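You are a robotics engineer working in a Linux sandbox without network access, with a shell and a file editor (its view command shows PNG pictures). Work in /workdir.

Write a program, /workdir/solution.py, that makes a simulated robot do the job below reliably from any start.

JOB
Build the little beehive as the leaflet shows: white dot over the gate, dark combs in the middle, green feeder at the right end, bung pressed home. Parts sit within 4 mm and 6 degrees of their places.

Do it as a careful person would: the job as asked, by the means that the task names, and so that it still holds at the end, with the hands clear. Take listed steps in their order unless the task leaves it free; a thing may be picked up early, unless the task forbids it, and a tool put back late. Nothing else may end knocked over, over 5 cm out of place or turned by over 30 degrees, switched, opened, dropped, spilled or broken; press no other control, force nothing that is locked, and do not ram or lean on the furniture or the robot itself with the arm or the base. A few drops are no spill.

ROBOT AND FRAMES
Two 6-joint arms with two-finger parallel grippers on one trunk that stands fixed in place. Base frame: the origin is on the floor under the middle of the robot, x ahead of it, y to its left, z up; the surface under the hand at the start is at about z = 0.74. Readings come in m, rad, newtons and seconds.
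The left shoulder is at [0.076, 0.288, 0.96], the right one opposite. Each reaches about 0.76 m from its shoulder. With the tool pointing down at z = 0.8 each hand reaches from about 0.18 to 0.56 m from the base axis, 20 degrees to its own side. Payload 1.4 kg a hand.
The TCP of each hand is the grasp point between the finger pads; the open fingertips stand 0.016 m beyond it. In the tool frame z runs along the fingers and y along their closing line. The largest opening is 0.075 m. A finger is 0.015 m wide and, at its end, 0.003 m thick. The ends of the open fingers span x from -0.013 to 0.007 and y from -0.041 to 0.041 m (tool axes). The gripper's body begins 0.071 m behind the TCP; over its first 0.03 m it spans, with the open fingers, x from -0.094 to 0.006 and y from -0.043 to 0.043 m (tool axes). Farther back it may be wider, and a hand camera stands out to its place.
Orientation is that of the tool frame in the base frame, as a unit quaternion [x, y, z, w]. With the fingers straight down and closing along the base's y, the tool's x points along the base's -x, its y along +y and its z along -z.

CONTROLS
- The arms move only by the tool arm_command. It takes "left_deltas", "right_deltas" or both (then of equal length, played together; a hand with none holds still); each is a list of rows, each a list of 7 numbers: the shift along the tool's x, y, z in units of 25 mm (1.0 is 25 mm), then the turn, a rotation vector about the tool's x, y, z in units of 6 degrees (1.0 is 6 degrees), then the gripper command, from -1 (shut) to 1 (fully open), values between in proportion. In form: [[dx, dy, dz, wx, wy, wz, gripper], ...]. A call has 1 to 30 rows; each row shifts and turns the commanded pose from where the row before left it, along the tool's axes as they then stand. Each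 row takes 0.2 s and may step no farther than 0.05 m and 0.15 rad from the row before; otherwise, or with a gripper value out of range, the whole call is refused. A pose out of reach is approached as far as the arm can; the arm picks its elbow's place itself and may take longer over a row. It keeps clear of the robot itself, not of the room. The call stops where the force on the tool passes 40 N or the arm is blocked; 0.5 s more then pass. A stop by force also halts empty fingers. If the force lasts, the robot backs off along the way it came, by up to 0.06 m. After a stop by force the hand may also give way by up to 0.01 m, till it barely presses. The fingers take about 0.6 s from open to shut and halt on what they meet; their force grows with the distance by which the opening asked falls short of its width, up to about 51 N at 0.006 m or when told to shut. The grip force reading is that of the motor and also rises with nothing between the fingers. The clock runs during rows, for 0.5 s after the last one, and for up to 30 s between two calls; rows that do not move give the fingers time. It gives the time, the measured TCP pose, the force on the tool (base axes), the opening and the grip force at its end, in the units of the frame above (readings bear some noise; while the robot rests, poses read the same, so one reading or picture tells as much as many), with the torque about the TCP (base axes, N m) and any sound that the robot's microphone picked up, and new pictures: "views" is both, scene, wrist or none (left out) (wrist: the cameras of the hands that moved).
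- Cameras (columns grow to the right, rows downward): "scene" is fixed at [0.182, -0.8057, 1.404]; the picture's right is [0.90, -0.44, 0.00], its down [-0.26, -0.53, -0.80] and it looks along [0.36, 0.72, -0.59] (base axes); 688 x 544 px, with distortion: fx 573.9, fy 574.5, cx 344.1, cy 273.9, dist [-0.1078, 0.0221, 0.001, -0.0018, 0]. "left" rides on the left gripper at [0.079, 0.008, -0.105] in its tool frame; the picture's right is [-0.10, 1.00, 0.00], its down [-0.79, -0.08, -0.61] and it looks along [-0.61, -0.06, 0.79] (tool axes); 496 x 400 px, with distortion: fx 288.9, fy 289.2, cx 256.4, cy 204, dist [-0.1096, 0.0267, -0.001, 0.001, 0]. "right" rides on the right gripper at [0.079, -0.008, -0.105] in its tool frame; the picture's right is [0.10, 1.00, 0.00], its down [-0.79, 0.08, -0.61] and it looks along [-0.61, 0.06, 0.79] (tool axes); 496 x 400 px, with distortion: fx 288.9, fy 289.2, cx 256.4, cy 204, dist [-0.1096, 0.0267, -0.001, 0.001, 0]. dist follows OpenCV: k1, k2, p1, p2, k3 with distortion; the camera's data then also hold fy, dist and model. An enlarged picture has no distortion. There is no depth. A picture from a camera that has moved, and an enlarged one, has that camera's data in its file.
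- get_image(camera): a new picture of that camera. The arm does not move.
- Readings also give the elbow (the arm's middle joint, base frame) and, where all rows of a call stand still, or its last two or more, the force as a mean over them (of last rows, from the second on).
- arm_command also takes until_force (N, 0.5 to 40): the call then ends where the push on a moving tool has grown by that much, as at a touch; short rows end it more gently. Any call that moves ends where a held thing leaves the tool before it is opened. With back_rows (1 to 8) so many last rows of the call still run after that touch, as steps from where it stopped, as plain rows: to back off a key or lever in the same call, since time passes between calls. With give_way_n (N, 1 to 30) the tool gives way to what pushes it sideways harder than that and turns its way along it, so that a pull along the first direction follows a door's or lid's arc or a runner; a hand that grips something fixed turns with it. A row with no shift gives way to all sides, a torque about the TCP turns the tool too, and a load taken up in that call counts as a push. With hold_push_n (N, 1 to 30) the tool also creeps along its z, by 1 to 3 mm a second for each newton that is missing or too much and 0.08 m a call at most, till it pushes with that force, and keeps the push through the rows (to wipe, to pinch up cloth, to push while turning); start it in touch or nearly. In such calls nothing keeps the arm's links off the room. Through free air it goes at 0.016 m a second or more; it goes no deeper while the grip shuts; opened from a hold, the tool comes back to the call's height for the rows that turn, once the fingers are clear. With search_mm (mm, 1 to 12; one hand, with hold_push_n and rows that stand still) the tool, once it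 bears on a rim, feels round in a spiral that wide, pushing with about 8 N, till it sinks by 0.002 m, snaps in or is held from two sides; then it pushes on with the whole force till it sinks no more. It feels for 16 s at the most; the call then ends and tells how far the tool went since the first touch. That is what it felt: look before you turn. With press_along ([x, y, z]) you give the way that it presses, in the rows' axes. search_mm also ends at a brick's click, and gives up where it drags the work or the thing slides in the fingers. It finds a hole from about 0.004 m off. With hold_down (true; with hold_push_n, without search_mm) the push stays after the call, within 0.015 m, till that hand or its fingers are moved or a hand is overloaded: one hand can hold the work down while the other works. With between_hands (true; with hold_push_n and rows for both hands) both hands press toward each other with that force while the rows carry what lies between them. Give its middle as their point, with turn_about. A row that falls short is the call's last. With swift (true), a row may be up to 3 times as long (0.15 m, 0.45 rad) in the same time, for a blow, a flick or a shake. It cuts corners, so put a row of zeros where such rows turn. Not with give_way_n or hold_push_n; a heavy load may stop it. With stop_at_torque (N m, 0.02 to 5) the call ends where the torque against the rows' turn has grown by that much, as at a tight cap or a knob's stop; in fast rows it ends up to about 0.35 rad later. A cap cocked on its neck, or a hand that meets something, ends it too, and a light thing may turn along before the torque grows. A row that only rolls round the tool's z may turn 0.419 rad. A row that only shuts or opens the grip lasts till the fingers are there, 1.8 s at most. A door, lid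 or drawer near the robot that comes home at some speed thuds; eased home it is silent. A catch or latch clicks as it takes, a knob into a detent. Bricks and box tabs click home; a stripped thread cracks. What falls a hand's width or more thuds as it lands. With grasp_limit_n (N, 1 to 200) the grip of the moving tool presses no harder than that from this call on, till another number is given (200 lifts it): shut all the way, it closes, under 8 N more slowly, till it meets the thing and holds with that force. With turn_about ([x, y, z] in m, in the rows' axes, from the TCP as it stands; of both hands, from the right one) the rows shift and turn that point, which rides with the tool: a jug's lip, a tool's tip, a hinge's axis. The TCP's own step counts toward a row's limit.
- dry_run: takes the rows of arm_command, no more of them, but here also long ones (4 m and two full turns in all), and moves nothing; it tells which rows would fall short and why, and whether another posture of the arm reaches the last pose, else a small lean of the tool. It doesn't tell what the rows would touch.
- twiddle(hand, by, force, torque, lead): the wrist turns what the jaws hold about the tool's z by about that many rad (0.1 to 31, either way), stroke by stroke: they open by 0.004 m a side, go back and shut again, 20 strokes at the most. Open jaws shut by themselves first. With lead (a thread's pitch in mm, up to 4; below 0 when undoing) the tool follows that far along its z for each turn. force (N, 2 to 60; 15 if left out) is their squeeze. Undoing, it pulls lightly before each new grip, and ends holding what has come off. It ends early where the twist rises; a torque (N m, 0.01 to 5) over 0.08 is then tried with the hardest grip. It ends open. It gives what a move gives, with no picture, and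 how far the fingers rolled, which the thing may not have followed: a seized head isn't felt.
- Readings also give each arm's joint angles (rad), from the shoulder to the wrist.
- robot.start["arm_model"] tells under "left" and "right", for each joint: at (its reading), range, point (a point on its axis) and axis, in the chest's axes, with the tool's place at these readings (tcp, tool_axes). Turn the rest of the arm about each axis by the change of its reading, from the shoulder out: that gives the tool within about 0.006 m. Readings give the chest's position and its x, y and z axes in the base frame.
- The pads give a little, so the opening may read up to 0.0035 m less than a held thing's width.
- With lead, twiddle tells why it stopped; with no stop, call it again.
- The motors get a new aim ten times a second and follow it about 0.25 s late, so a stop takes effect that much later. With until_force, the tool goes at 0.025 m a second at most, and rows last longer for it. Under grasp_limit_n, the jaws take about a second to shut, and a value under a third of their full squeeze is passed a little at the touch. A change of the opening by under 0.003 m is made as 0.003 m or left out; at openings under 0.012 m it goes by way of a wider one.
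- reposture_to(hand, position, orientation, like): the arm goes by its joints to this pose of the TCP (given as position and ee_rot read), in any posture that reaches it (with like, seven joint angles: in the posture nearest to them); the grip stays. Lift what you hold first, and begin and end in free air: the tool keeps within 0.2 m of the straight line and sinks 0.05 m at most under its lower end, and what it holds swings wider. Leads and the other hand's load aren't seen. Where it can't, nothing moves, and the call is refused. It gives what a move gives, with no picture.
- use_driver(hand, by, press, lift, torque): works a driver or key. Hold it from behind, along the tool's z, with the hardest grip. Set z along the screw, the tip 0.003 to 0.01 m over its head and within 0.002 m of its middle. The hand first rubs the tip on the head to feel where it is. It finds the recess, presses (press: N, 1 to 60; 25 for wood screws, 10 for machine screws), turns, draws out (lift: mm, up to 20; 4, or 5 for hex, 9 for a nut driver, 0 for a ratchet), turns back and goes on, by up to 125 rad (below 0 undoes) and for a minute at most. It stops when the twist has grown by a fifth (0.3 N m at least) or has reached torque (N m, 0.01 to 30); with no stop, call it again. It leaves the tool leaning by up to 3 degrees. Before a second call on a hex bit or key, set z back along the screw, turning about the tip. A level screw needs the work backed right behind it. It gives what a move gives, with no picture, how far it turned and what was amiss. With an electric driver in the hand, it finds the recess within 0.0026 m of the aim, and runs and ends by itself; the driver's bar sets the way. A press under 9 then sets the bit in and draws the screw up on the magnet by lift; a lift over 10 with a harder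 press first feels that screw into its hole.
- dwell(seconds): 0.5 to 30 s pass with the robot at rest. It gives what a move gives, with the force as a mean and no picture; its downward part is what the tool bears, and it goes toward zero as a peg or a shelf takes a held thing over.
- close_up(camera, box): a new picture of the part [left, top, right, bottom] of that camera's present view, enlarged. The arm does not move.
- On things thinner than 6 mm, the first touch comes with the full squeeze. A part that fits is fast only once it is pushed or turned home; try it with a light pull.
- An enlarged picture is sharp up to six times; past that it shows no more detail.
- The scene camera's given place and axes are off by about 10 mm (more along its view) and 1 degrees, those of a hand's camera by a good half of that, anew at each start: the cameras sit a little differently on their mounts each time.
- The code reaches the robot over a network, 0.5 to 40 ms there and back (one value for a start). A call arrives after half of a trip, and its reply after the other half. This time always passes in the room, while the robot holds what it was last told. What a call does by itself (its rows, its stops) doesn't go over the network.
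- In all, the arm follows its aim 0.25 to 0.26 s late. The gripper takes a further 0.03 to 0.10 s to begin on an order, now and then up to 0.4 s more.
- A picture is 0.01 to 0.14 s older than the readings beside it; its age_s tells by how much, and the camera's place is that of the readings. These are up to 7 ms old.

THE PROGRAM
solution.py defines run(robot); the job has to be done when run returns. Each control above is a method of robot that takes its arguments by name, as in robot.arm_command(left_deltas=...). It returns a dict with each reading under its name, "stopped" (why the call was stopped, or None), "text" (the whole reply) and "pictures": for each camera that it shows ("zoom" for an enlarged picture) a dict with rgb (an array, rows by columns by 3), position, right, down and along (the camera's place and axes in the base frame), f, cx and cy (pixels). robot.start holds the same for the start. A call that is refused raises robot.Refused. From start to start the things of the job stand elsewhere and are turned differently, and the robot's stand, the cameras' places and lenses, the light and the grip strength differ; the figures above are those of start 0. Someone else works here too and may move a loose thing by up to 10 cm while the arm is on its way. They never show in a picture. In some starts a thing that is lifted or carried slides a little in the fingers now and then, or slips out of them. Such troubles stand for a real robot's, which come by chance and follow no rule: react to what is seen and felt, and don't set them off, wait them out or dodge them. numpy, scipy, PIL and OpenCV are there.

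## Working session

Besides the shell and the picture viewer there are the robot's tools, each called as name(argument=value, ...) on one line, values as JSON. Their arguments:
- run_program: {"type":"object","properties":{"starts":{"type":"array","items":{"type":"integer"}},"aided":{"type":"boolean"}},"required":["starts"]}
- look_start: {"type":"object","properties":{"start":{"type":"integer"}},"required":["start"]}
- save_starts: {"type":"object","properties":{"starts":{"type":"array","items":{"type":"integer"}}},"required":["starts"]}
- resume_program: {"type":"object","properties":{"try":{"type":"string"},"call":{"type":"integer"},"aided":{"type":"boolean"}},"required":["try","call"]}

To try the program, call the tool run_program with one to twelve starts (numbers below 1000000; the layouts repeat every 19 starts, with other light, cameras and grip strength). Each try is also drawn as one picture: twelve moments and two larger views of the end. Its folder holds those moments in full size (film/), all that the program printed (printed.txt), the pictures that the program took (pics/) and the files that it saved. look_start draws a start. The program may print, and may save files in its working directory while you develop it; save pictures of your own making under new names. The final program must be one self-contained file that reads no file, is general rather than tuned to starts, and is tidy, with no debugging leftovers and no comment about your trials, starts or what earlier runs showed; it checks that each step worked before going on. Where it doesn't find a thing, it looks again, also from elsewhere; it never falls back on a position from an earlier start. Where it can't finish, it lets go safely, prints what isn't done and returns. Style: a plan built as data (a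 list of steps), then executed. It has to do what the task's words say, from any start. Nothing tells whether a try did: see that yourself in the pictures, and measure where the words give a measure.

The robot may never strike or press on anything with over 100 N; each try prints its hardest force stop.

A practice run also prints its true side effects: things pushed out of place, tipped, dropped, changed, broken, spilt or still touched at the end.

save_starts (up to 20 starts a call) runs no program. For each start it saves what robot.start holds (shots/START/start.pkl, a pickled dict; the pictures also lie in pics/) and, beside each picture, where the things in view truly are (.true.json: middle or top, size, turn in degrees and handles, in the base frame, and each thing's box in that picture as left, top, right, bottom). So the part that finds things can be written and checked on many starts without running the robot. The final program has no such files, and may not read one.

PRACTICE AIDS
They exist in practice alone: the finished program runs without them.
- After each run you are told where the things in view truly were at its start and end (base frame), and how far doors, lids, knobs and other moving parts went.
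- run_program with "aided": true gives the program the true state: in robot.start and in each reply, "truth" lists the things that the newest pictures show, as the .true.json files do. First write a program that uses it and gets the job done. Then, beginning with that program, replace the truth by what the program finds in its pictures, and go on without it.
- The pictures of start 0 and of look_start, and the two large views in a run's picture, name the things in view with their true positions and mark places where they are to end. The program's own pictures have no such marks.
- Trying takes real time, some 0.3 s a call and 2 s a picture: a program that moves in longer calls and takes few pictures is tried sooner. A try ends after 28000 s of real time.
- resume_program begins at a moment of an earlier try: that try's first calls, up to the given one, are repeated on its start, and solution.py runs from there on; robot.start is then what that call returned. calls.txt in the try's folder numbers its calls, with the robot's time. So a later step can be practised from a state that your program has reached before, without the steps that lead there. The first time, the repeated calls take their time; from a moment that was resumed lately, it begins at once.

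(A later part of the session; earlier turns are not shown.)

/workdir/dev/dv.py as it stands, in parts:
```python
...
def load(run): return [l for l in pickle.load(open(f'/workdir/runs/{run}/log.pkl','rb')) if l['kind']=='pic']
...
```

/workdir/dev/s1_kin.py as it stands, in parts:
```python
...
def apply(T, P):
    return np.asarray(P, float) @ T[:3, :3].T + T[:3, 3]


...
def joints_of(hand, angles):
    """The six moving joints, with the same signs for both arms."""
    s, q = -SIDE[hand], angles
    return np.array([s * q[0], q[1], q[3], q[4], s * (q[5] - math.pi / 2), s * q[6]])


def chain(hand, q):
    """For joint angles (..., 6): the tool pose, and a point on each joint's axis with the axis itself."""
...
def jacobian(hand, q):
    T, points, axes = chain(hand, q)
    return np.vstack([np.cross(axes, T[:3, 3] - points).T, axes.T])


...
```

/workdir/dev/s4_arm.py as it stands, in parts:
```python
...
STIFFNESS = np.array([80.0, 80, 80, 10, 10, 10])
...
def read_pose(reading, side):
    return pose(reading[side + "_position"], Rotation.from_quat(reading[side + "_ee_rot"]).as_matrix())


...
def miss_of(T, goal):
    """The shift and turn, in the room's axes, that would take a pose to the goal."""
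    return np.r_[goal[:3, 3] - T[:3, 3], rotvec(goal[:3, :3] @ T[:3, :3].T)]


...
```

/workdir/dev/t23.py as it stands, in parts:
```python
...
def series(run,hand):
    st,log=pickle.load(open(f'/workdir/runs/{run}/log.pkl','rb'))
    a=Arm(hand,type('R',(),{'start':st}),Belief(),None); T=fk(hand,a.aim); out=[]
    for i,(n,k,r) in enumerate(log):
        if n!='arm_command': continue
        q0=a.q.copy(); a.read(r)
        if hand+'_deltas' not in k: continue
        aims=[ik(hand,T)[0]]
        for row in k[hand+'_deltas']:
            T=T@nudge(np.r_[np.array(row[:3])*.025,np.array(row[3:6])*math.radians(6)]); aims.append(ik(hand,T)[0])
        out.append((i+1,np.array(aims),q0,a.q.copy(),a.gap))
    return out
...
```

View /tmp/s.png

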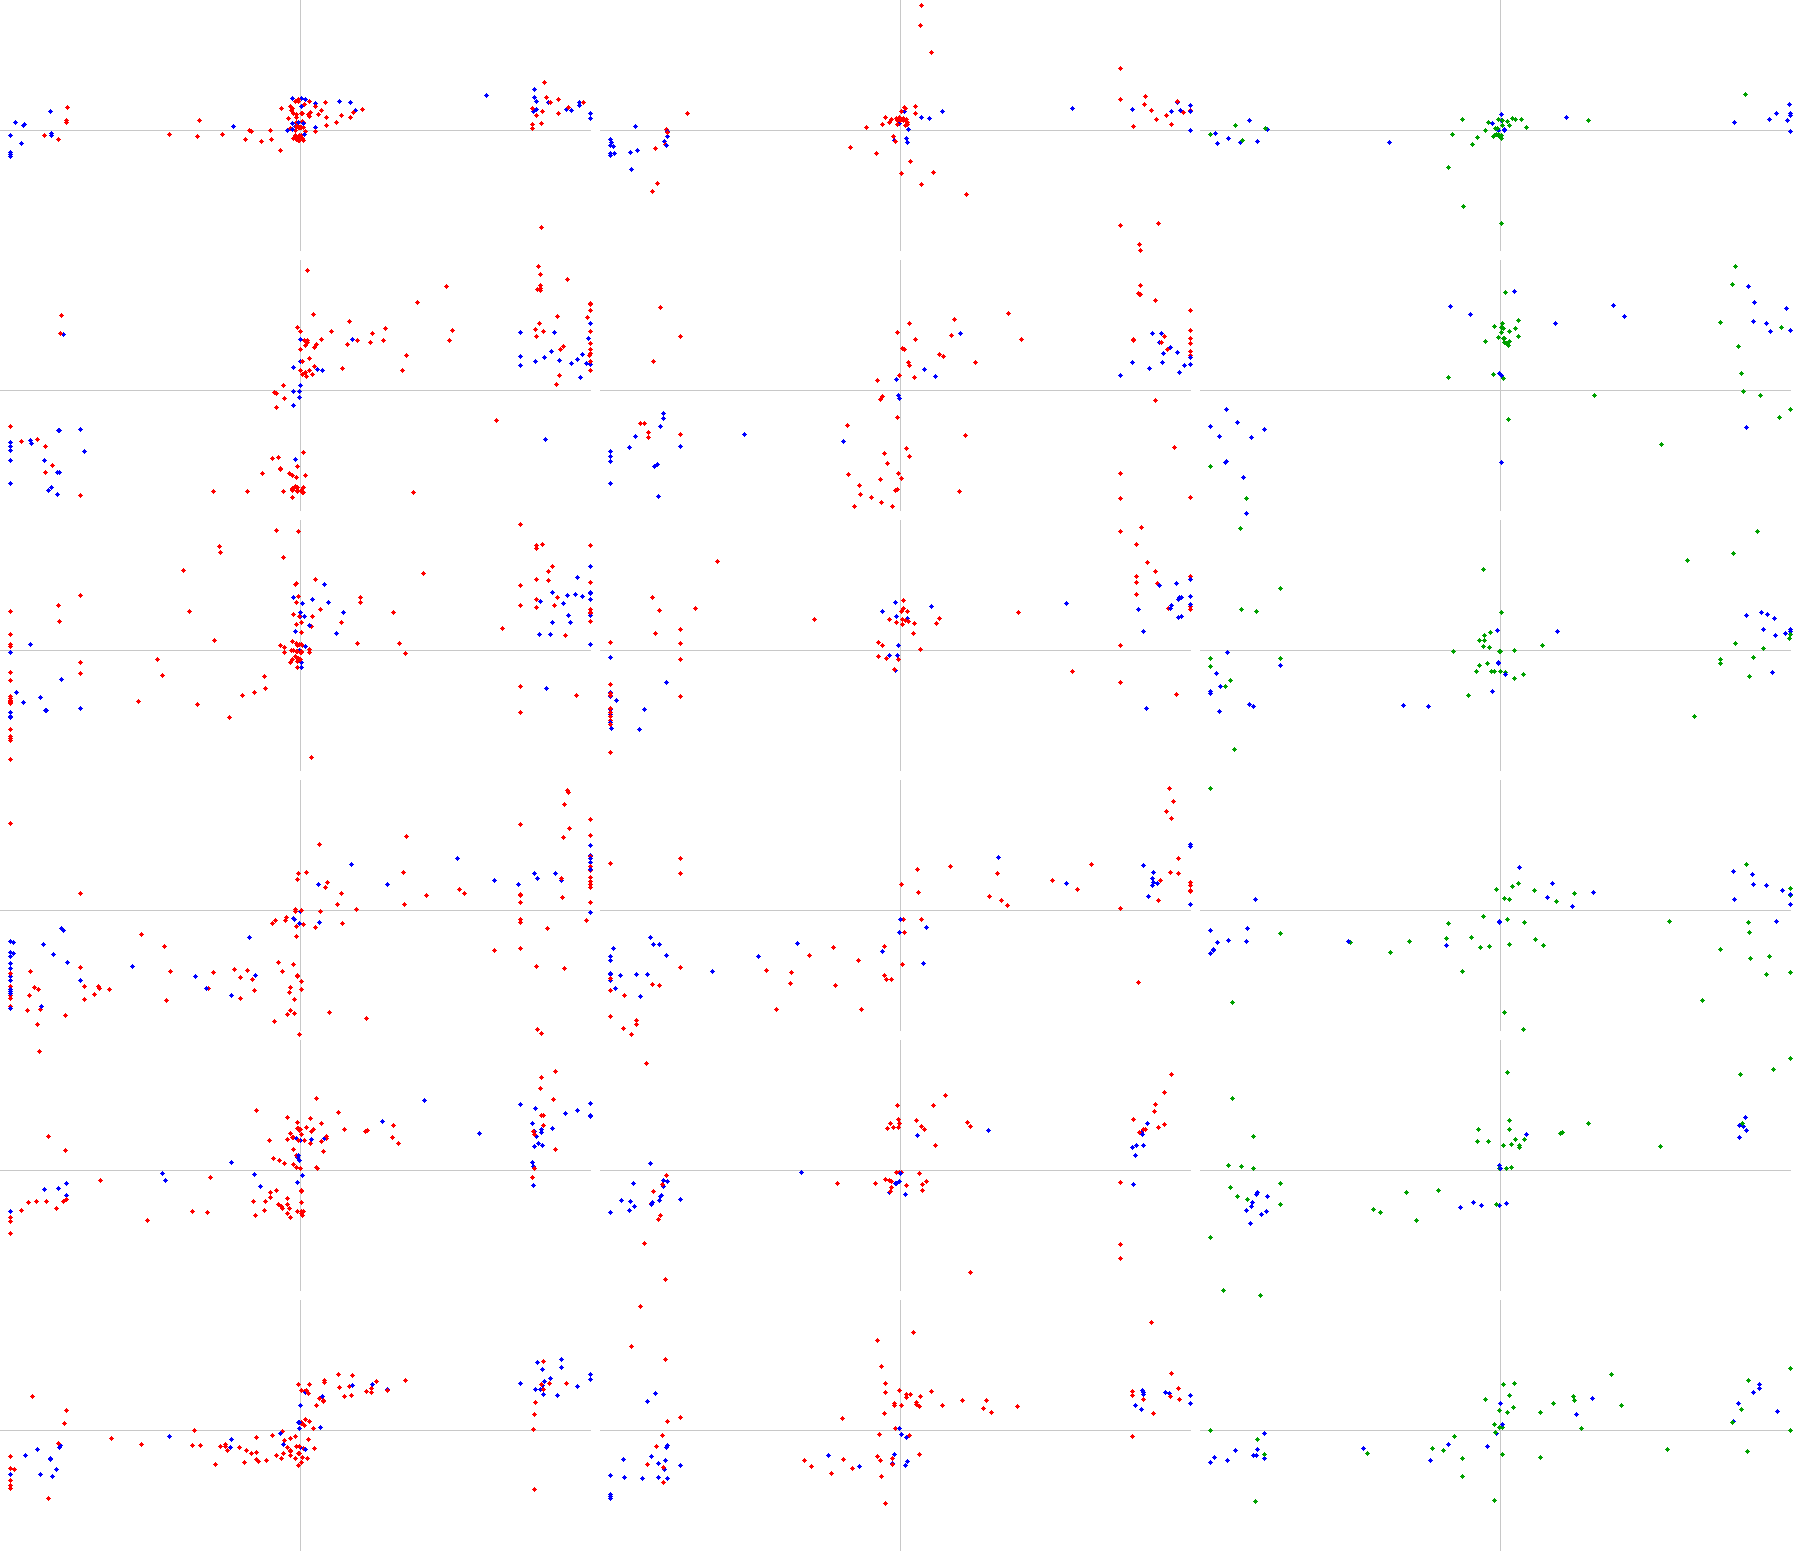

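```bash
cd /workdir/dev; cat > t24.py <<'E'
from t23 import *
S=series(sys.argv[1],sys.argv[2]); a,b=int(sys.argv[3]),int(sys.argv[4])
for i,aims,q0,q1,g in S:
    if a<=i<=b: print(i,len(aims)-1,'daim',np.round((aims[-1]-aims[0])*1e3).astype(int),'dq',np.round((q1-q0)*1e3,1),'aim-q',np.round((aims[-1]-q1)*1e3,1))
E
python3 t24.py 011_start2 right 200 228; python3 t24.py 011_start2 right 335 344;  python3 t24.py 011_start2 left 56 80
```

```text
200 30 daim [ -282   977 -1309   486 -1233  -750] dq [ -272.5   936.1 -1290.1   464.5 -1204.9  -737.9] aim-q [ -1.9  28.8 -36.5  30.  -21.3 -16.9]
201 7 daim [  -3  253 -449  303 -105 -139] dq [ -10.1  252.9 -454.9  315.5 -137.8 -166.5] aim-q [  4.9  28.3 -30.2  17.8  11.1  11.1]
204 3 daim [-14   3   0  10 -35 -31] dq [ -5.5  14.9 -22.2  22.4  -9.3  -8.5] aim-q [ -3.3  16.7  -7.9   5.  -14.3 -11.5]
205 3 daim [ 0  0  0 13  0 -9] dq [ -0.2  10.2 -25.9  31.4   0.1 -15.9] aim-q [ -3.1   6.4  18.  -12.8 -14.4  -4.7]
206 10 daim [  -1   18  355 -398   -3   24] dq [  -0.5    0.4  363.6 -385.4   -3.4    7.5] aim-q [ -3.4  24.4   9.6 -25.6 -13.8  11.9]
209 3 daim [-4 16  0  0  0  0] dq [ -3.8  11.8  10.6 -13.5  -1.1   2.3] aim-q [ -3.7  29.   -1.  -12.1 -12.8   9.6]
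210 3 daim [  0   0   0  12   0 -21] dq [-0.1  8.5 -0.3 -0.5 -1.2 -1.9] aim-q [ -3.6  20.5  -0.7   0.2 -11.5  -9.6]
211 3 daim [  0 -46   0   5  26   0] dq [-0.1 -2.7  0.   5.7  1.3 -1.6] aim-q [ -3.5 -22.9  -0.7   0.   13.6  -7.9]
212 3 daim [ 0 -3  0  0  0  0] dq [-0.3 -0.3  0.1  0.2 -0.1 -0.1] aim-q [ -3.2 -25.5  -0.8  -0.1  13.7  -7.8]
213 3 daim [ 0 -4  0  0  0  0] dq [ 0.3 -1.   0.1  4.3  2.6 -0.1] aim-q [ -3.5 -27.9  -0.9  -4.4  11.1  -7.7]
214 3 daim [ 0 -6  0  0  0  0] dq [-0.6 -0.2 -0.3  0.4 -0.9 -0.9] aim-q [ -2.9 -33.9  -0.6  -4.8  12.   -6.8]
215 3 daim [  0   0   0 -30   0  25] dq [-0.2  0.4 -1.5 -1.   0.1  4. ] aim-q [ -2.7 -34.3   0.9 -33.5  11.9  14.1]
216 3 daim [  0  -2   0   0 -29 -26] dq [ -0.2  -0.7   0.9 -12.9  -3.5  -4.4] aim-q [ -2.5 -36.    0.  -20.6 -13.4  -7.4]
219 3 daim [ 0 -7  0 32  0 -3] dq [ 0.2 -8.7  0.9 -0.1  0.4  0.1] aim-q [ -2.7 -34.   -0.9  12.  -13.7 -11. ]
220 3 daim [ 0  0  0 11  0 -3] dq [-0.2  0.2 -0.7 10.4 -2.1 -4.3] aim-q [ -2.6 -34.2  -0.2  12.4 -11.6  -9.8]
221 3 daim [ 0  0  0  0 30 31] dq [-0.2 -0.8  0.2 10.5  9.8  7.1] aim-q [ -2.4 -33.4  -0.4   1.9   8.8  14. ]
222 3 daim [  0   0   0 -42 -28   0] dq [-0.2  0.2 -2.  -2.6 -4.4  0.7] aim-q [ -2.2 -33.6   1.6 -37.3 -15.   13.3]
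223 3 daim [ 0  0  0 -4  0  0] dq [-0.  -0.8  0.2 -0.   0.2  0.1] aim-q [ -2.2 -32.8   1.3 -41.4 -15.2  13.1]
224 3 daim [ 0  0  0 -4  0  0] dq [ -0.5  -0.3  -0.2 -20.1  -4.6   0.9] aim-q [ -1.7 -32.6   1.6 -25.5 -10.6  12.3]
225 3 daim [ 0  0 20  0  0  0] dq [-0.  -0.5  9.4 -5.2  0.2  2.4] aim-q [ -1.7 -32.1  12.5 -20.3 -10.7   9.9]
226 3 daim [  0   0   0  43   0 -24] dq [ 0.2  0.4  0.  16.  -1.2 -4.1] aim-q [ -1.8 -32.5  12.5   6.7  -9.5 -10.4]
227 6 daim [   3   79   39 -103   25    8] dq [  1.1  26.6  28.2 -58.7   1.2  -2.3] aim-q [  0.5  19.5  23.1 -38.   14.7   0.1]
228 5 daim [ 0 18 11 67 19 -1] dq [-0.7  4.7  0.7  1.3  2.8 -1. ] aim-q [ 1.2 33.1 33.7 27.2 30.8  0.1]
335 30 daim [  440   640 -1100   553  -333  -693] dq [  438.8   595.7 -1088.8   553.5  -312.8  -663.4] aim-q [  7.5  19.6 -28.7  10.6 -10.6 -13.3]
336 7 daim [  17  188 -213   42  -12  -54] dq [  26.7  198.2 -242.8   58.9  -34.4  -79.6] aim-q [-2.5  9.6  1.2 -6.3 11.7 12.2]
339 3 daim [ -7   0  42 -45   0 -27] dq [ -7.7  19.6  28.1 -21.5   2.1  -9.9] aim-q [ -1.4 -10.   14.7 -29.7   9.6  -5.2]
340 3 daim [ 12 -39   0  -6   0   0] dq [  5.4  -2.3 -11.7  -6.   -0.2  -1.6] aim-q [  5.7 -46.9  26.4 -29.6   9.8  -3.6]
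341 3 daim [-11 -15   0   0   0   0] dq [ -5.1  -7.9 -24.7   6.7   1.1  -1. ] aim-q [ -0.1 -54.2  51.4 -36.2   8.7  -2.7]
342 3 daim [ 9 -3 12  0  0  0] dq [ 4.1 -1.6 11.3 -1.2  2.4 -0.5] aim-q [  4.7 -55.8  52.5 -35.    6.3  -2.2]
343 3 daim [ 0 -4 13  0  0  0] dq [-0.3 -8.1 23.1 -0.5 -0.6  0.8] aim-q [  5.  -52.1  41.9 -34.4   6.9  -3.1]
344 10 daim [  -1  -87  577 -471  -10   15] dq [  15.3 -192.8  583.7 -533.8  -54.9   31.1] aim-q [-11.4  54.2  34.8  28.9  51.5 -19.7]
56 29 daim [ -122   508  -846    47  -498 -1413] dq [ -115.    461.4  -850.8    59.1  -485.1 -1410.1] aim-q [-3.3 20.9 -5.6 -7.5  1.1 -0.2]
59 3 daim [ -4  36   0 -18 -27 -21] dq [ -2.8  34.4   2.4 -15.  -11.9 -13.2] aim-q [ -4.9  22.3  -8.  -10.7 -14.1  -8. ]
60 3 daim [ 0  0  0 -4 38 14] dq [-2.3  0.3  1.4 -5.3  8.8 -0. ] aim-q [-2.6 22.1 -9.4 -9.6 15.4  6.4]
61 3 daim [  0   0   0   0 -41   0] dq [ 0.1  1.5 -2.3 -5.2 -8.3  0.7] aim-q [ -2.8  20.5  -7.1  -4.4 -16.9   5.7]
62 3 daim [ 0  0  0 14  0  3] dq [-0.6 -0.5  0.6  3.5 -9.4 -1.5] aim-q [-2.2 21.1 -7.7  6.4 -7.6 10.2]
63 3 daim [ 0  0  0  0 31  4] dq [ 0.1  0.1 -0.6 -0.3 16.   5.4] aim-q [-2.3 20.9 -7.1  6.8  7.7  8.8]
64 3 daim [  0   0   0   2 -33   0] dq [ -0.6   0.4   0.    5.7 -12.7   1.3] aim-q [ -1.7  20.5  -7.1   3.  -13.1   7.5]
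65 3 daim [  0   0   0 -16   0 -20] dq [ 0.1  0.9 -2.  -1.  -6.1 -6.8] aim-q [ -1.8  19.6  -5.1 -12.1  -6.9  -6.1]
66 3 daim [ 0  0  0  0 25 19] dq [-0.1  1.8 -4.6 -2.8  6.1  0.9] aim-q [-1.7 17.8 -0.5 -9.2 12.  11.6]
69 3 daim [ 0  0  0 20  7  4] dq [0.2 0.5 0.  1.9 6.2 0.3] aim-q [-1.9 17.3 -0.5  8.8 12.5 15.1]
70 3 daim [0 0 0 4 0 2] dq [-0.3 -0.2 -0.  17.   2.5  7.5] aim-q [-1.6 17.4 -0.5 -4.  10.1  9.7]
71 3 daim [  0   0   0 -20   0   0] dq [-0.1  0.3 -1.6 -3.7  1.9  4. ] aim-q [ -1.5  17.1   1.1 -20.5   8.1   5.7]
72 3 daim [  7   0   0  -5   0 -19] dq [  1.6   0.9  -2.1 -10.9  -1.2  -3.8] aim-q [  3.5  16.2   3.2 -14.2   9.3  -9.5]
73 3 daim [ 0  0  0 19  0 -3] dq [ 2.7  0.6 -1.5  0.9  2.  -5.7] aim-q [ 0.8 15.6  4.7  3.4  7.4 -6.9]
74 3 daim [-7  0  0  6  0  0] dq [-4.8  0.8 -1.   1.2 -2.3 -4.6] aim-q [-1.6 14.7  5.7  8.   9.7 -2.3]
75 3 daim [ 7  0  0  5  0 19] dq [ 2.2 -1.5  4.2  7.5  1.2  1.5] aim-q [ 3.6 16.2  1.4  5.5  8.5 15.5]
76 3 daim [  0   0   0 -25   0   5] dq [ 0.8  0.4 -1.6 -9.1  0.3 12.2] aim-q [  2.8  15.8   3.  -10.6   8.2   8.2]
77 8 daim [   1   19   93 -111    6  -22] dq [  2.2  -6.   56.5 -58.5   0.1  -5.4] aim-q [  1.8  41.2  39.4 -62.9  13.7  -8.3]
78 4 daim [ 0 16  9 32  1  0] dq [  0.3  -3.7  18.7 -23.    1.    0.2] aim-q [ 1.4 61.  30.  -7.9 13.3 -8.2]
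79 4 daim [-19  -5  -5 -26  36 -11] dq [-5.2  0.2 -1.7  0.4  2.3 -3.8] aim-q [-12.5  55.5  26.8 -34.1  46.7 -15.6]
80 6 daim [ 32   6   6  34 -97  39] dq [  8.1  26.5   1.  -14.9 -10.5   6.5] aim-q [ 11.7  35.1  32.1  15.  -40.2  16.6]
```

```bash
cd /workdir/dev; cat > t24.py <<'E'
from t23 import *
S=series(sys.argv[1],sys.argv[2]); a,b=int(sys.argv[3]),int(sys.argv[4]); h=sys.argv[2]
st,log=pickle.load(open(f'/workdir/runs/{sys.argv[1]}/log.pkl','rb'))
for i,aims,q0,q1,g in S:
    if a<=i<=b: print(i,len(aims)-1,round(log[i-1][2]['time_s']-log[i-2][2].get('time_s',0),1),'aim',np.round(aims[-1]*1e3).astype(int),'aim-q',np.round((aims[-1]-q1)*1e3).astype(int),'cart',miss_of(fk(h,q1),fk(h,aims[-1]))*[1e3,1e3,1e3,1e3,1e3,1e3], log[i-1][2][h+'_wrist_force'])
E
python3 t24.py 011_start2 right 200 210; python3 t24.py 011_start2 right 327 344; python3 t24.py 011_start11 right 281 290; sed -n '339,343p' ../runs/011_start2/calls.txt; python3 - <<'E'
import pickle
st,log=pickle.load(open('/workdir/runs/011_start2/log.pkl','rb'))
print({k:v for k,v in log[340][2].items() if k!='truth'})
E
```

```text
200 30 382.9 aim [ 269  722 1128  369 -751 -499] aim-q [ -2  29 -36  30 -21 -17] cart [ 1.1  1.6 -5.  -0.4 11.2 22.6] [-7.3, -1.3, -2.3]
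201 7 2.0 aim [ 266  974  679  672 -857 -637] aim-q [  5  28 -30  18  11  11] cart [ 1.   2.2 -8.5 -8.5 23.  -8.1] [-10.5, -2.9, -2.8]
204 3 386.4 aim [ 253  978  679  682 -891 -668] aim-q [ -3  17  -8   5 -14 -12] cart [ 0.3 -0.4 -6.4  3.2  5.8 12.1] [-7.4, -0.4, -1.0]
205 3 1.1 aim [ 253  978  679  695 -891 -678] aim-q [ -3   6  18 -13 -14  -5] cart [-0.5 -0.3 -7.7  5.7  9.7  9.3] [-7.2, -0.7, -1.4]
206 10 2.5 aim [ 252  996 1034  297 -894 -653] aim-q [ -3  24  10 -26 -14  12] cart [ -0.7  -0.3 -13.7  10.1  20.7   1.5] [0.2, -1.0, 1.5]
209 3 391.6 aim [ 248 1012 1034  297 -894 -653] aim-q [ -4  29  -1 -12 -13  10] cart [ -0.8  -0.7 -14.3   7.   25.9   1.3] [-0.2, -0.2, 1.9]
210 3 1.1 aim [ 248 1012 1034  309 -894 -674] aim-q [ -4  20  -1   0 -12 -10] cart [ -1.4  -1.3 -10.9   0.5  13.2   8.8] [-1.1, 0.2, 0.0]
328 3 550.9 aim [ 148  170 2061  533   39  102] aim-q [ 0 11 17 10 -2 -1] cart [-9.1 -1.1 -9.2 -4.6 38.4  1.9] [-0.7, 0.2, 1.7]
329 6 1.7 aim [ 148  231 2160  341   53  127] aim-q [  5  10  24 -27  11  20] cart [ -3.8   0.3  -8.2  -3.1   5.9 -17.8] [0.5, 0.7, 1.7]
330 3 1.2 aim [ 157  231 2160  341   53  127] aim-q [  9  10  22 -22  10  15] cart [-4.2  1.6 -7.8 -4.5  8.1 -8.6] [1.2, -0.4, 1.6]
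331 3 1.3 aim [ 157  231 2160  341   53  127] aim-q [ 10   9  22 -22  11  15] cart [-4.3  1.6 -7.8 -5.1  8.3 -8.5] [-1.0, -0.7, 4.2]
332 12 2.9 aim [ 154   53 1829  809   51  127] aim-q [  6 -25 -18  11   9  16] cart [  1.8   1.7  13.1   3.2 -32.4 -11.9] [0.1, 0.4, -2.6]
335 30 566.7 aim [ 594  694  729 1362 -282 -565] aim-q [  7  20 -29  11 -11 -13] cart [-0.3  5.6 -1.   5.7  1.3 23.1] [-5.8, -4.5, -4.3]
336 7 2.1 aim [ 611  882  516 1404 -294 -620] aim-q [-3 10  1 -6 12 12] cart [  2.8  -1.5  -4.9 -10.5   2.5 -17.5] [-7.6, -4.1, -4.0]
339 3 570.4 aim [ 604  882  558 1359 -294 -647] aim-q [ -1 -10  15 -30  10  -5] cart [  5.5   0.8   1.8   6.3 -27.9   0.2] [1.8, 1.6, 0.4]
340 3 1.1 aim [ 617  843  558 1353 -294 -647] aim-q [  6 -47  26 -30  10  -4] cart [  0.9   2.   16.6  21.  -47.8   5.5] [0.1, 0.6, -2.1]
341 3 1.1 aim [ 606  827  558 1353 -294 -647] aim-q [  0 -54  51 -36   9  -3] cart [  0.7  -1.5  13.5  15.3 -37.9  -1. ] [5.0, 4.1, 1.7]
342 3 1.2 aim [ 615  824  570 1353 -294 -647] aim-q [  5 -56  52 -35   6  -2] cart [ -1.5   0.5  13.8  16.9 -35.7   4.4] [-0.5, -0.9, -1.7]
343 3 1.1 aim [ 615  820  583 1353 -294 -647] aim-q [  5 -52  42 -34   7  -3] cart [ -0.3   1.3  14.9  20.  -41.6   5.3] [6.8, 3.2, 1.3]
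344 10 2.5 aim [ 614  733 1160  883 -304 -633] aim-q [-11  54  35  29  52 -20] cart [  -4.2  -21.4  -40.9 -109.2   59.1  -15.7] [-0.1, 4.9, 7.4]
281 30 520.6 aim [ 342  493 1145  880  233  355] aim-q [  6  17 -21  13  22  11] cart [  1.9   0.4  -1.8 -12.9   2.4 -15.8] [-5.7, -2.9, -3.5]
282 13 3.2 aim [554 744 844 962 319 503] aim-q [  2  13  18 -25  13   5] cart [  3.2   0.7 -10.2  -9.3  -0.6 -10.1] [1.2, 0.4, 1.5]
285 3 525.7 aim [ 554  754  844 1002  328  476] aim-q [  2  22 -11  13  16 -12] cart [  0.1  -2.3  -8.6 -31.8  14.    3.5] [-5.1, -4.3, -2.3]
286 3 1.1 aim [ 554  761  812 1002  328  476] aim-q [  1  17 -15   4  13 -12] cart [  2.3  -0.7  -3.6 -19.7  -1.    3.4] [-4.7, -3.3, -3.1]
287 3 1.1 aim [554 761 812 966 328 499] aim-q [  3   9   7 -21  14  11] cart [  3.6   1.6  -4.8  -0.7  -9.9 -14. ] [-3.8, -2.4, -1.5]
288 3 1.2 aim [ 554  761  812 1021  328  504] aim-q [ 2  8  5 15 14  7] cart [ -2.8  -3.1  -7.2 -21.1  18.2 -11.7] [-1.5, -0.7, -0.3]
289 10 2.5 aim [ 556  743 1242  592  313  487] aim-q [  9  55  51  15 -37  24] cart [-20.7   1.5 -50.3 -23.3 119.6  12.8] [1.5, -1.9, 8.7]
339 570.4 s arm_command
340 571.5 s arm_command
341 572.6 s arm_command
342 573.8 s arm_command
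343 574.9 s arm_command
{'stopped': None, 'time_s': 572.6, 'left_position': [0.2633, 0.3528, 0.964], 'left_ee_rot': [-0.13, 0.99, -0.001, 0.046], 'left_wrist_force': [-0.6, 0.0, 0.1], 'left_torque': [0.0, -0.01, 0.02], 'left_finger_gap': 0.0218, 'left_gripper_force': 0.2, 'left_joint angles': [-0.265, -0.152, 0.0, 2.018, 1.185, 1.557, -0.003], 'left_elbow': [0.0411, 0.295, 1.2211], 'right_position': [0.4627, 0.0083, 0.994], 'right_ee_rot': [-0.591, 0.772, 0.145, 0.182], 'right_wrist_force': [5.0, 4.1, 1.7], 'right_torque': [0.01, 0.03, 0.01], 'right_finger_gap': 0.017, 'right_gripper_force': 53.8, 'right_joint angles': [0.606, 0.881, 0.0, 0.506, 1.389, 1.269, -0.644], 'right_elbow': [0.244, -0.1729, 1.1279], "right joints allow a turn about the tool's z of": [0.175, -1.396], 'chest position': [-0.0001, -0.0001, 0.96], 'chest axes': [[1.0, 0.0, 0.0], [0.0, 1.0, 0.0], [0.0, 0.0, 1.0]], 'pictures': {}}
```

```bash
cd /workdir/dev; cat > t25.py <<'E'
from t23 import *
def grav(h,q):
    T,P,A=chain(h,q); pts=[(P[1]+P[2])/2,(P[2]+P[3])/2,(P[3]+P[4])/2,apply(T,[-.044,0,-.1])]; m=[1.4,1.2,.4,.9]; tau=np.zeros(6)
    for k,(p,mm) in enumerate(zip(pts,m)):
        n=[2,3,4,6][k]; tau[:n]+=np.cross(A[:n],p-P[:n])@UP*9.81*mm
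    return tau
for run,h in [('011_start2','right'),('011_start11','right'),('011_start2','left'),('011_start11','left')]:
    st,log=pickle.load(open(f'/workdir/runs/{run}/log.pkl','rb'))
    res=np.array([miss_of(fk(h,joints_of(h,r[h+'_joint angles'])),read_pose(r,h)) for n,k,r in log if n=='arm_command'])
    print(run,h,'fk res',res.mean(0)*1e3,res.std(0)*1e3)
    S=series(run,h); rows=[]; sense=np.zeros(6); p0=np.array(st[h+'_position'])
    for i,aims,q0,q1,g in S:
        for d in np.diff(aims,axis=0): sense=np.where(np.abs(d)>1e-3,np.sign(d),sense)
        big=(np.abs(q1-q0)>.008)&(np.sign(q1-q0)==sense)
        if g<.0215 or len(aims)==4 and abs(g-S[max(0,S.index(next(x for x in S if x[0]==i))-1)][4])>.002: continue
        J=jacobian(h,aims[-1]); T=fk(h,aims[-1]); A=np.eye(6); A[:3,3:]=np.cross(np.eye(3),T[:3,3]-p0).T
        M=np.linalg.solve(J,A); tg=grav(h,q1)/STIFFNESS
        for j in np.nonzero(big)[0]:
            e=np.eye(6)[j]; rows.append((j,aims[-1,j]-q1[j],np.r_[e,e*sense[j]],M[j],e*tg[j],e*abs(tg[j])*sense[j],q1[2]))
    j=np.array([r[0] for r in rows]); y=np.array([r[1] for r in rows])
    for name,cols,pri in [('bs',[2],[.02]*12),('bs+E',[2,3],[.02]*12+[.005]*3+[.02]*3),('bs+g',[2,4],[.02]*12+[.1]*6),('bs+E+g',[2,3,4],[.02]*12+[.005]*3+[.02]*3+[.1]*6),('all',[2,3,4,5],[.02]*12+[.005]*3+[.02]*3+[.1]*12)]:
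        X=np.array([np.concatenate([r[c] for c in cols]) for r in rows]); w=np.ones(len(y))
        for it in range(6):
            b=np.linalg.solve(X.T@(X*w[:,None])/.003**2+np.diag(1/np.array(pri)**2),X.T@(w*y)/.003**2); r=y-X@b; w=1/(1+(r/.006)**2)
        print(' ',name,len(y),'mad',np.array([np.median(np.abs(r[j==k]))*1480 for k in range(6)]),'\n     ',b*1e3)
E
python3 t25.py
```

```text
011_start2 right fk res [-0.1  0.1  0.   0.1 -0.   0. ] [0.2 0.3 0.3 1.  1.2 1.1]
  bs 140 mad [3.1 5.1 5.6 7.6 4.9 5.5] 
      [ 2.6 -5.4 -0.6 -4.3  6.4  3.7  5.  16.4 16.5 16.8 10.6 12.4]
  bs+E 140 mad [2.  5.4 3.8 5.5 3.  3.1] 
      [ 2.4 -1.  -7.2  6.8  5.2  4.9  4.  15.8 16.6 14.8 11.8 12.5 -0.1  0.5  0.4  0.8 -9.7  0.1]
  bs+g 140 mad [3.1 3.9 4.7 6.2 5.3 5.5] 
      [  2.6   3.6  -6.6   3.4   6.3   3.7   5.   15.6  16.7  16.5  10.9  12.4   0.  124.7 -97.1  93.9  76.8   0. ]
  bs+E+g 140 mad [2.6 3.9 3.9 5.1 2.7 3.4] 
      [  1.4  10.5  -6.    3.9   3.1   4.1   4.   15.2  15.6  15.5  11.8  12.6   0.1   0.6   1.5  -0.6  -8.2  -1.1   0.  135.4 -75.4  67.5  30.6  -0. ]
  all 140 mad [2.3 2.7 3.4 5.1 2.5 3. ] 
      [  1.7   4.3  -5.4   2.    4.    3.8   4.1   8.8  11.7  10.4  11.3  12.4   0.1   0.6   1.4   0.5  -8.1  -0.8   0.   47.4 -61.4  30.2  19.9  -0.    0.   94.7  66.5  72.9  57.4  -0. ]
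011_start11 right fk res [ 0.  -0.1 -0.   0.   0.  -0.1] [0.2 0.3 0.3 1.1 1.1 1.1]
  bs 125 mad [1.4 5.4 4.2 5.2 3.9 4.4] 
      [-0.2 -5.2 -2.6 -4.6  0.6 -2.7  6.7 15.4 18.2 14.2 10.3 12.9]
  bs+E 125 mad [1.5 4.1 5.  5.7 2.4 4.3] 
      [ 0.4 -5.1 -3.1 -2.2  2.7 -1.6  6.7 14.4 18.1 14.  10.4 12.6 -0.1 -0.2  0.1  0.3 -2.6  0.9]
  bs+g 125 mad [1.4 5.  4.1 5.7 4.2 4.4] 
      [ -0.2   0.1  -1.3  -1.2   0.6  -2.7   6.7  14.5  18.2  13.3  10.3  12.9   0.   78.2  19.9  54.  -21.1   0. ]
  bs+E+g 125 mad [1.  3.7 3.9 4.7 2.7 4.6] 
      [  0.    5.1   1.1  -4.6   1.7  -2.4   6.5  14.2  18.   13.1  10.6  12.9  -0.   -0.    1.4  -0.2  -2.1   0.    0.  111.6  -2.7  76.4 -25.5   0. ]
  all 125 mad [1.4 3.3 3.9 5.8 3.4 5.1] 
      [ -0.2  -3.   -1.7   0.2   0.1  -2.6   6.3   5.3  14.8   7.   10.3  12.9  -0.1   0.1  -0.1  -1.5  -0.8  -0.6   0.   -3.3  25.4  37.9 -26.3   0.    0.  148.   54.4 109.3  88.1   0. ]
011_start2 left fk res [-0.  -0.1  0.   0.3 -0.4 -0.2] [0.2 0.2 0.3 0.9 1.2 1. ]
  bs 86 mad [1.5 6.  6.  3.  3.1 2.8] 
      [ 0.5  4.5 -3.1 -3.3  1.   0.9  3.9 19.4 10.5  8.  13.1  9.3]
  bs+E 86 mad [1.2 5.1 4.1 2.5 3.1 2.8] 
      [ -0.3   5.1   3.4 -10.1  -2.1   2.6   4.   20.1   9.4   7.8  12.8   9.3   0.   -0.4   2.3  -3.7   0.8   1.1]
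  bs+g 86 mad [1.5 4.9 6.1 3.2 3.5 2.8] 
      [  0.5  21.9  -0.2  -4.1   1.1   0.9   3.9  28.   10.4   8.   12.9   9.3   0.  165.2  45.6 -16.3  34.4   0. ]
  bs+E+g 86 mad [1.3 5.1 4.2 2.  3.5 2.8] 
      [ -0.2  16.1   4.2 -11.6  -1.9   2.7   4.   25.    9.3   7.8  12.8   9.3   0.1  -0.4   2.5  -3.5   0.8   1.2   0.  105.6   2.5 -17.9  26.    0. ]
  all 86 mad [1.4 3.3 4.9 3.3 2.8 2.7] 
      [  0.    5.1  -0.7  -4.3   0.    1.9   3.9   3.6  12.2   6.2  12.2   9.3  -0.1  -0.1   0.3  -1.5   0.7   0.8   0.   75.6  38.2 -18.1  20.2   0.    0.  185.  -30.3  38.3  85.   -0. ]
011_start11 left fk res [-0.  -0.  -0.1 -0.1 -0.1 -0.4] [0.2 0.3 0.3 1.2 1.2 1.1]
  bs 128 mad [3.9 8.8 9.3 5.3 4.4 5.1] 
      [ 0.7  2.8 -8.2  4.7 -1.9 -1.5  5.5 23.1 14.1 12.6 10.3 10. ]
  bs+E 128 mad [3.9 7.5 2.5 5.6 2.3 5.5] 
      [ 0.1  7.4 -3.1  2.  -7.5  1.6  5.3 22.6 11.9 12.7 10.1  9.9  0.4 -1.2  2.8 -8.2 -4.7  2.4]
  bs+g 128 mad [3.9 5.9 9.4 3.7 2.3 5.1] 
      [  0.7  11.8  -5.7   2.7  -0.9  -1.5   5.5  25.3  14.1  12.5   9.5  10.    0.   83.1  41.6 -49.8 220.9   0. ]
  bs+E+g 128 mad [3.7 6.1 2.9 5.2 2.4 4.7] 
      [  0.5  18.6  -5.    4.5  -4.6   1.3   5.4  25.7  12.2  12.7  10.    9.9   0.3  -1.    1.3  -5.4  -4.2   2.6   0.  115.1  23.1 -16.3  78.4   0. ]
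  all 128 mad [4.6 3.2 2.9 5.  2.  4.7] 
      [  0.9   2.6  -5.4   5.6  -2.4   1.4   5.8   4.9  13.2  11.    9.4  10.    0.4  -1.    0.4  -3.   -3.    2.8   0.   22.3  24.7   5.3  72.7   0.    0.  161.8 -14.5  44.1  83.5  -0. ]
```

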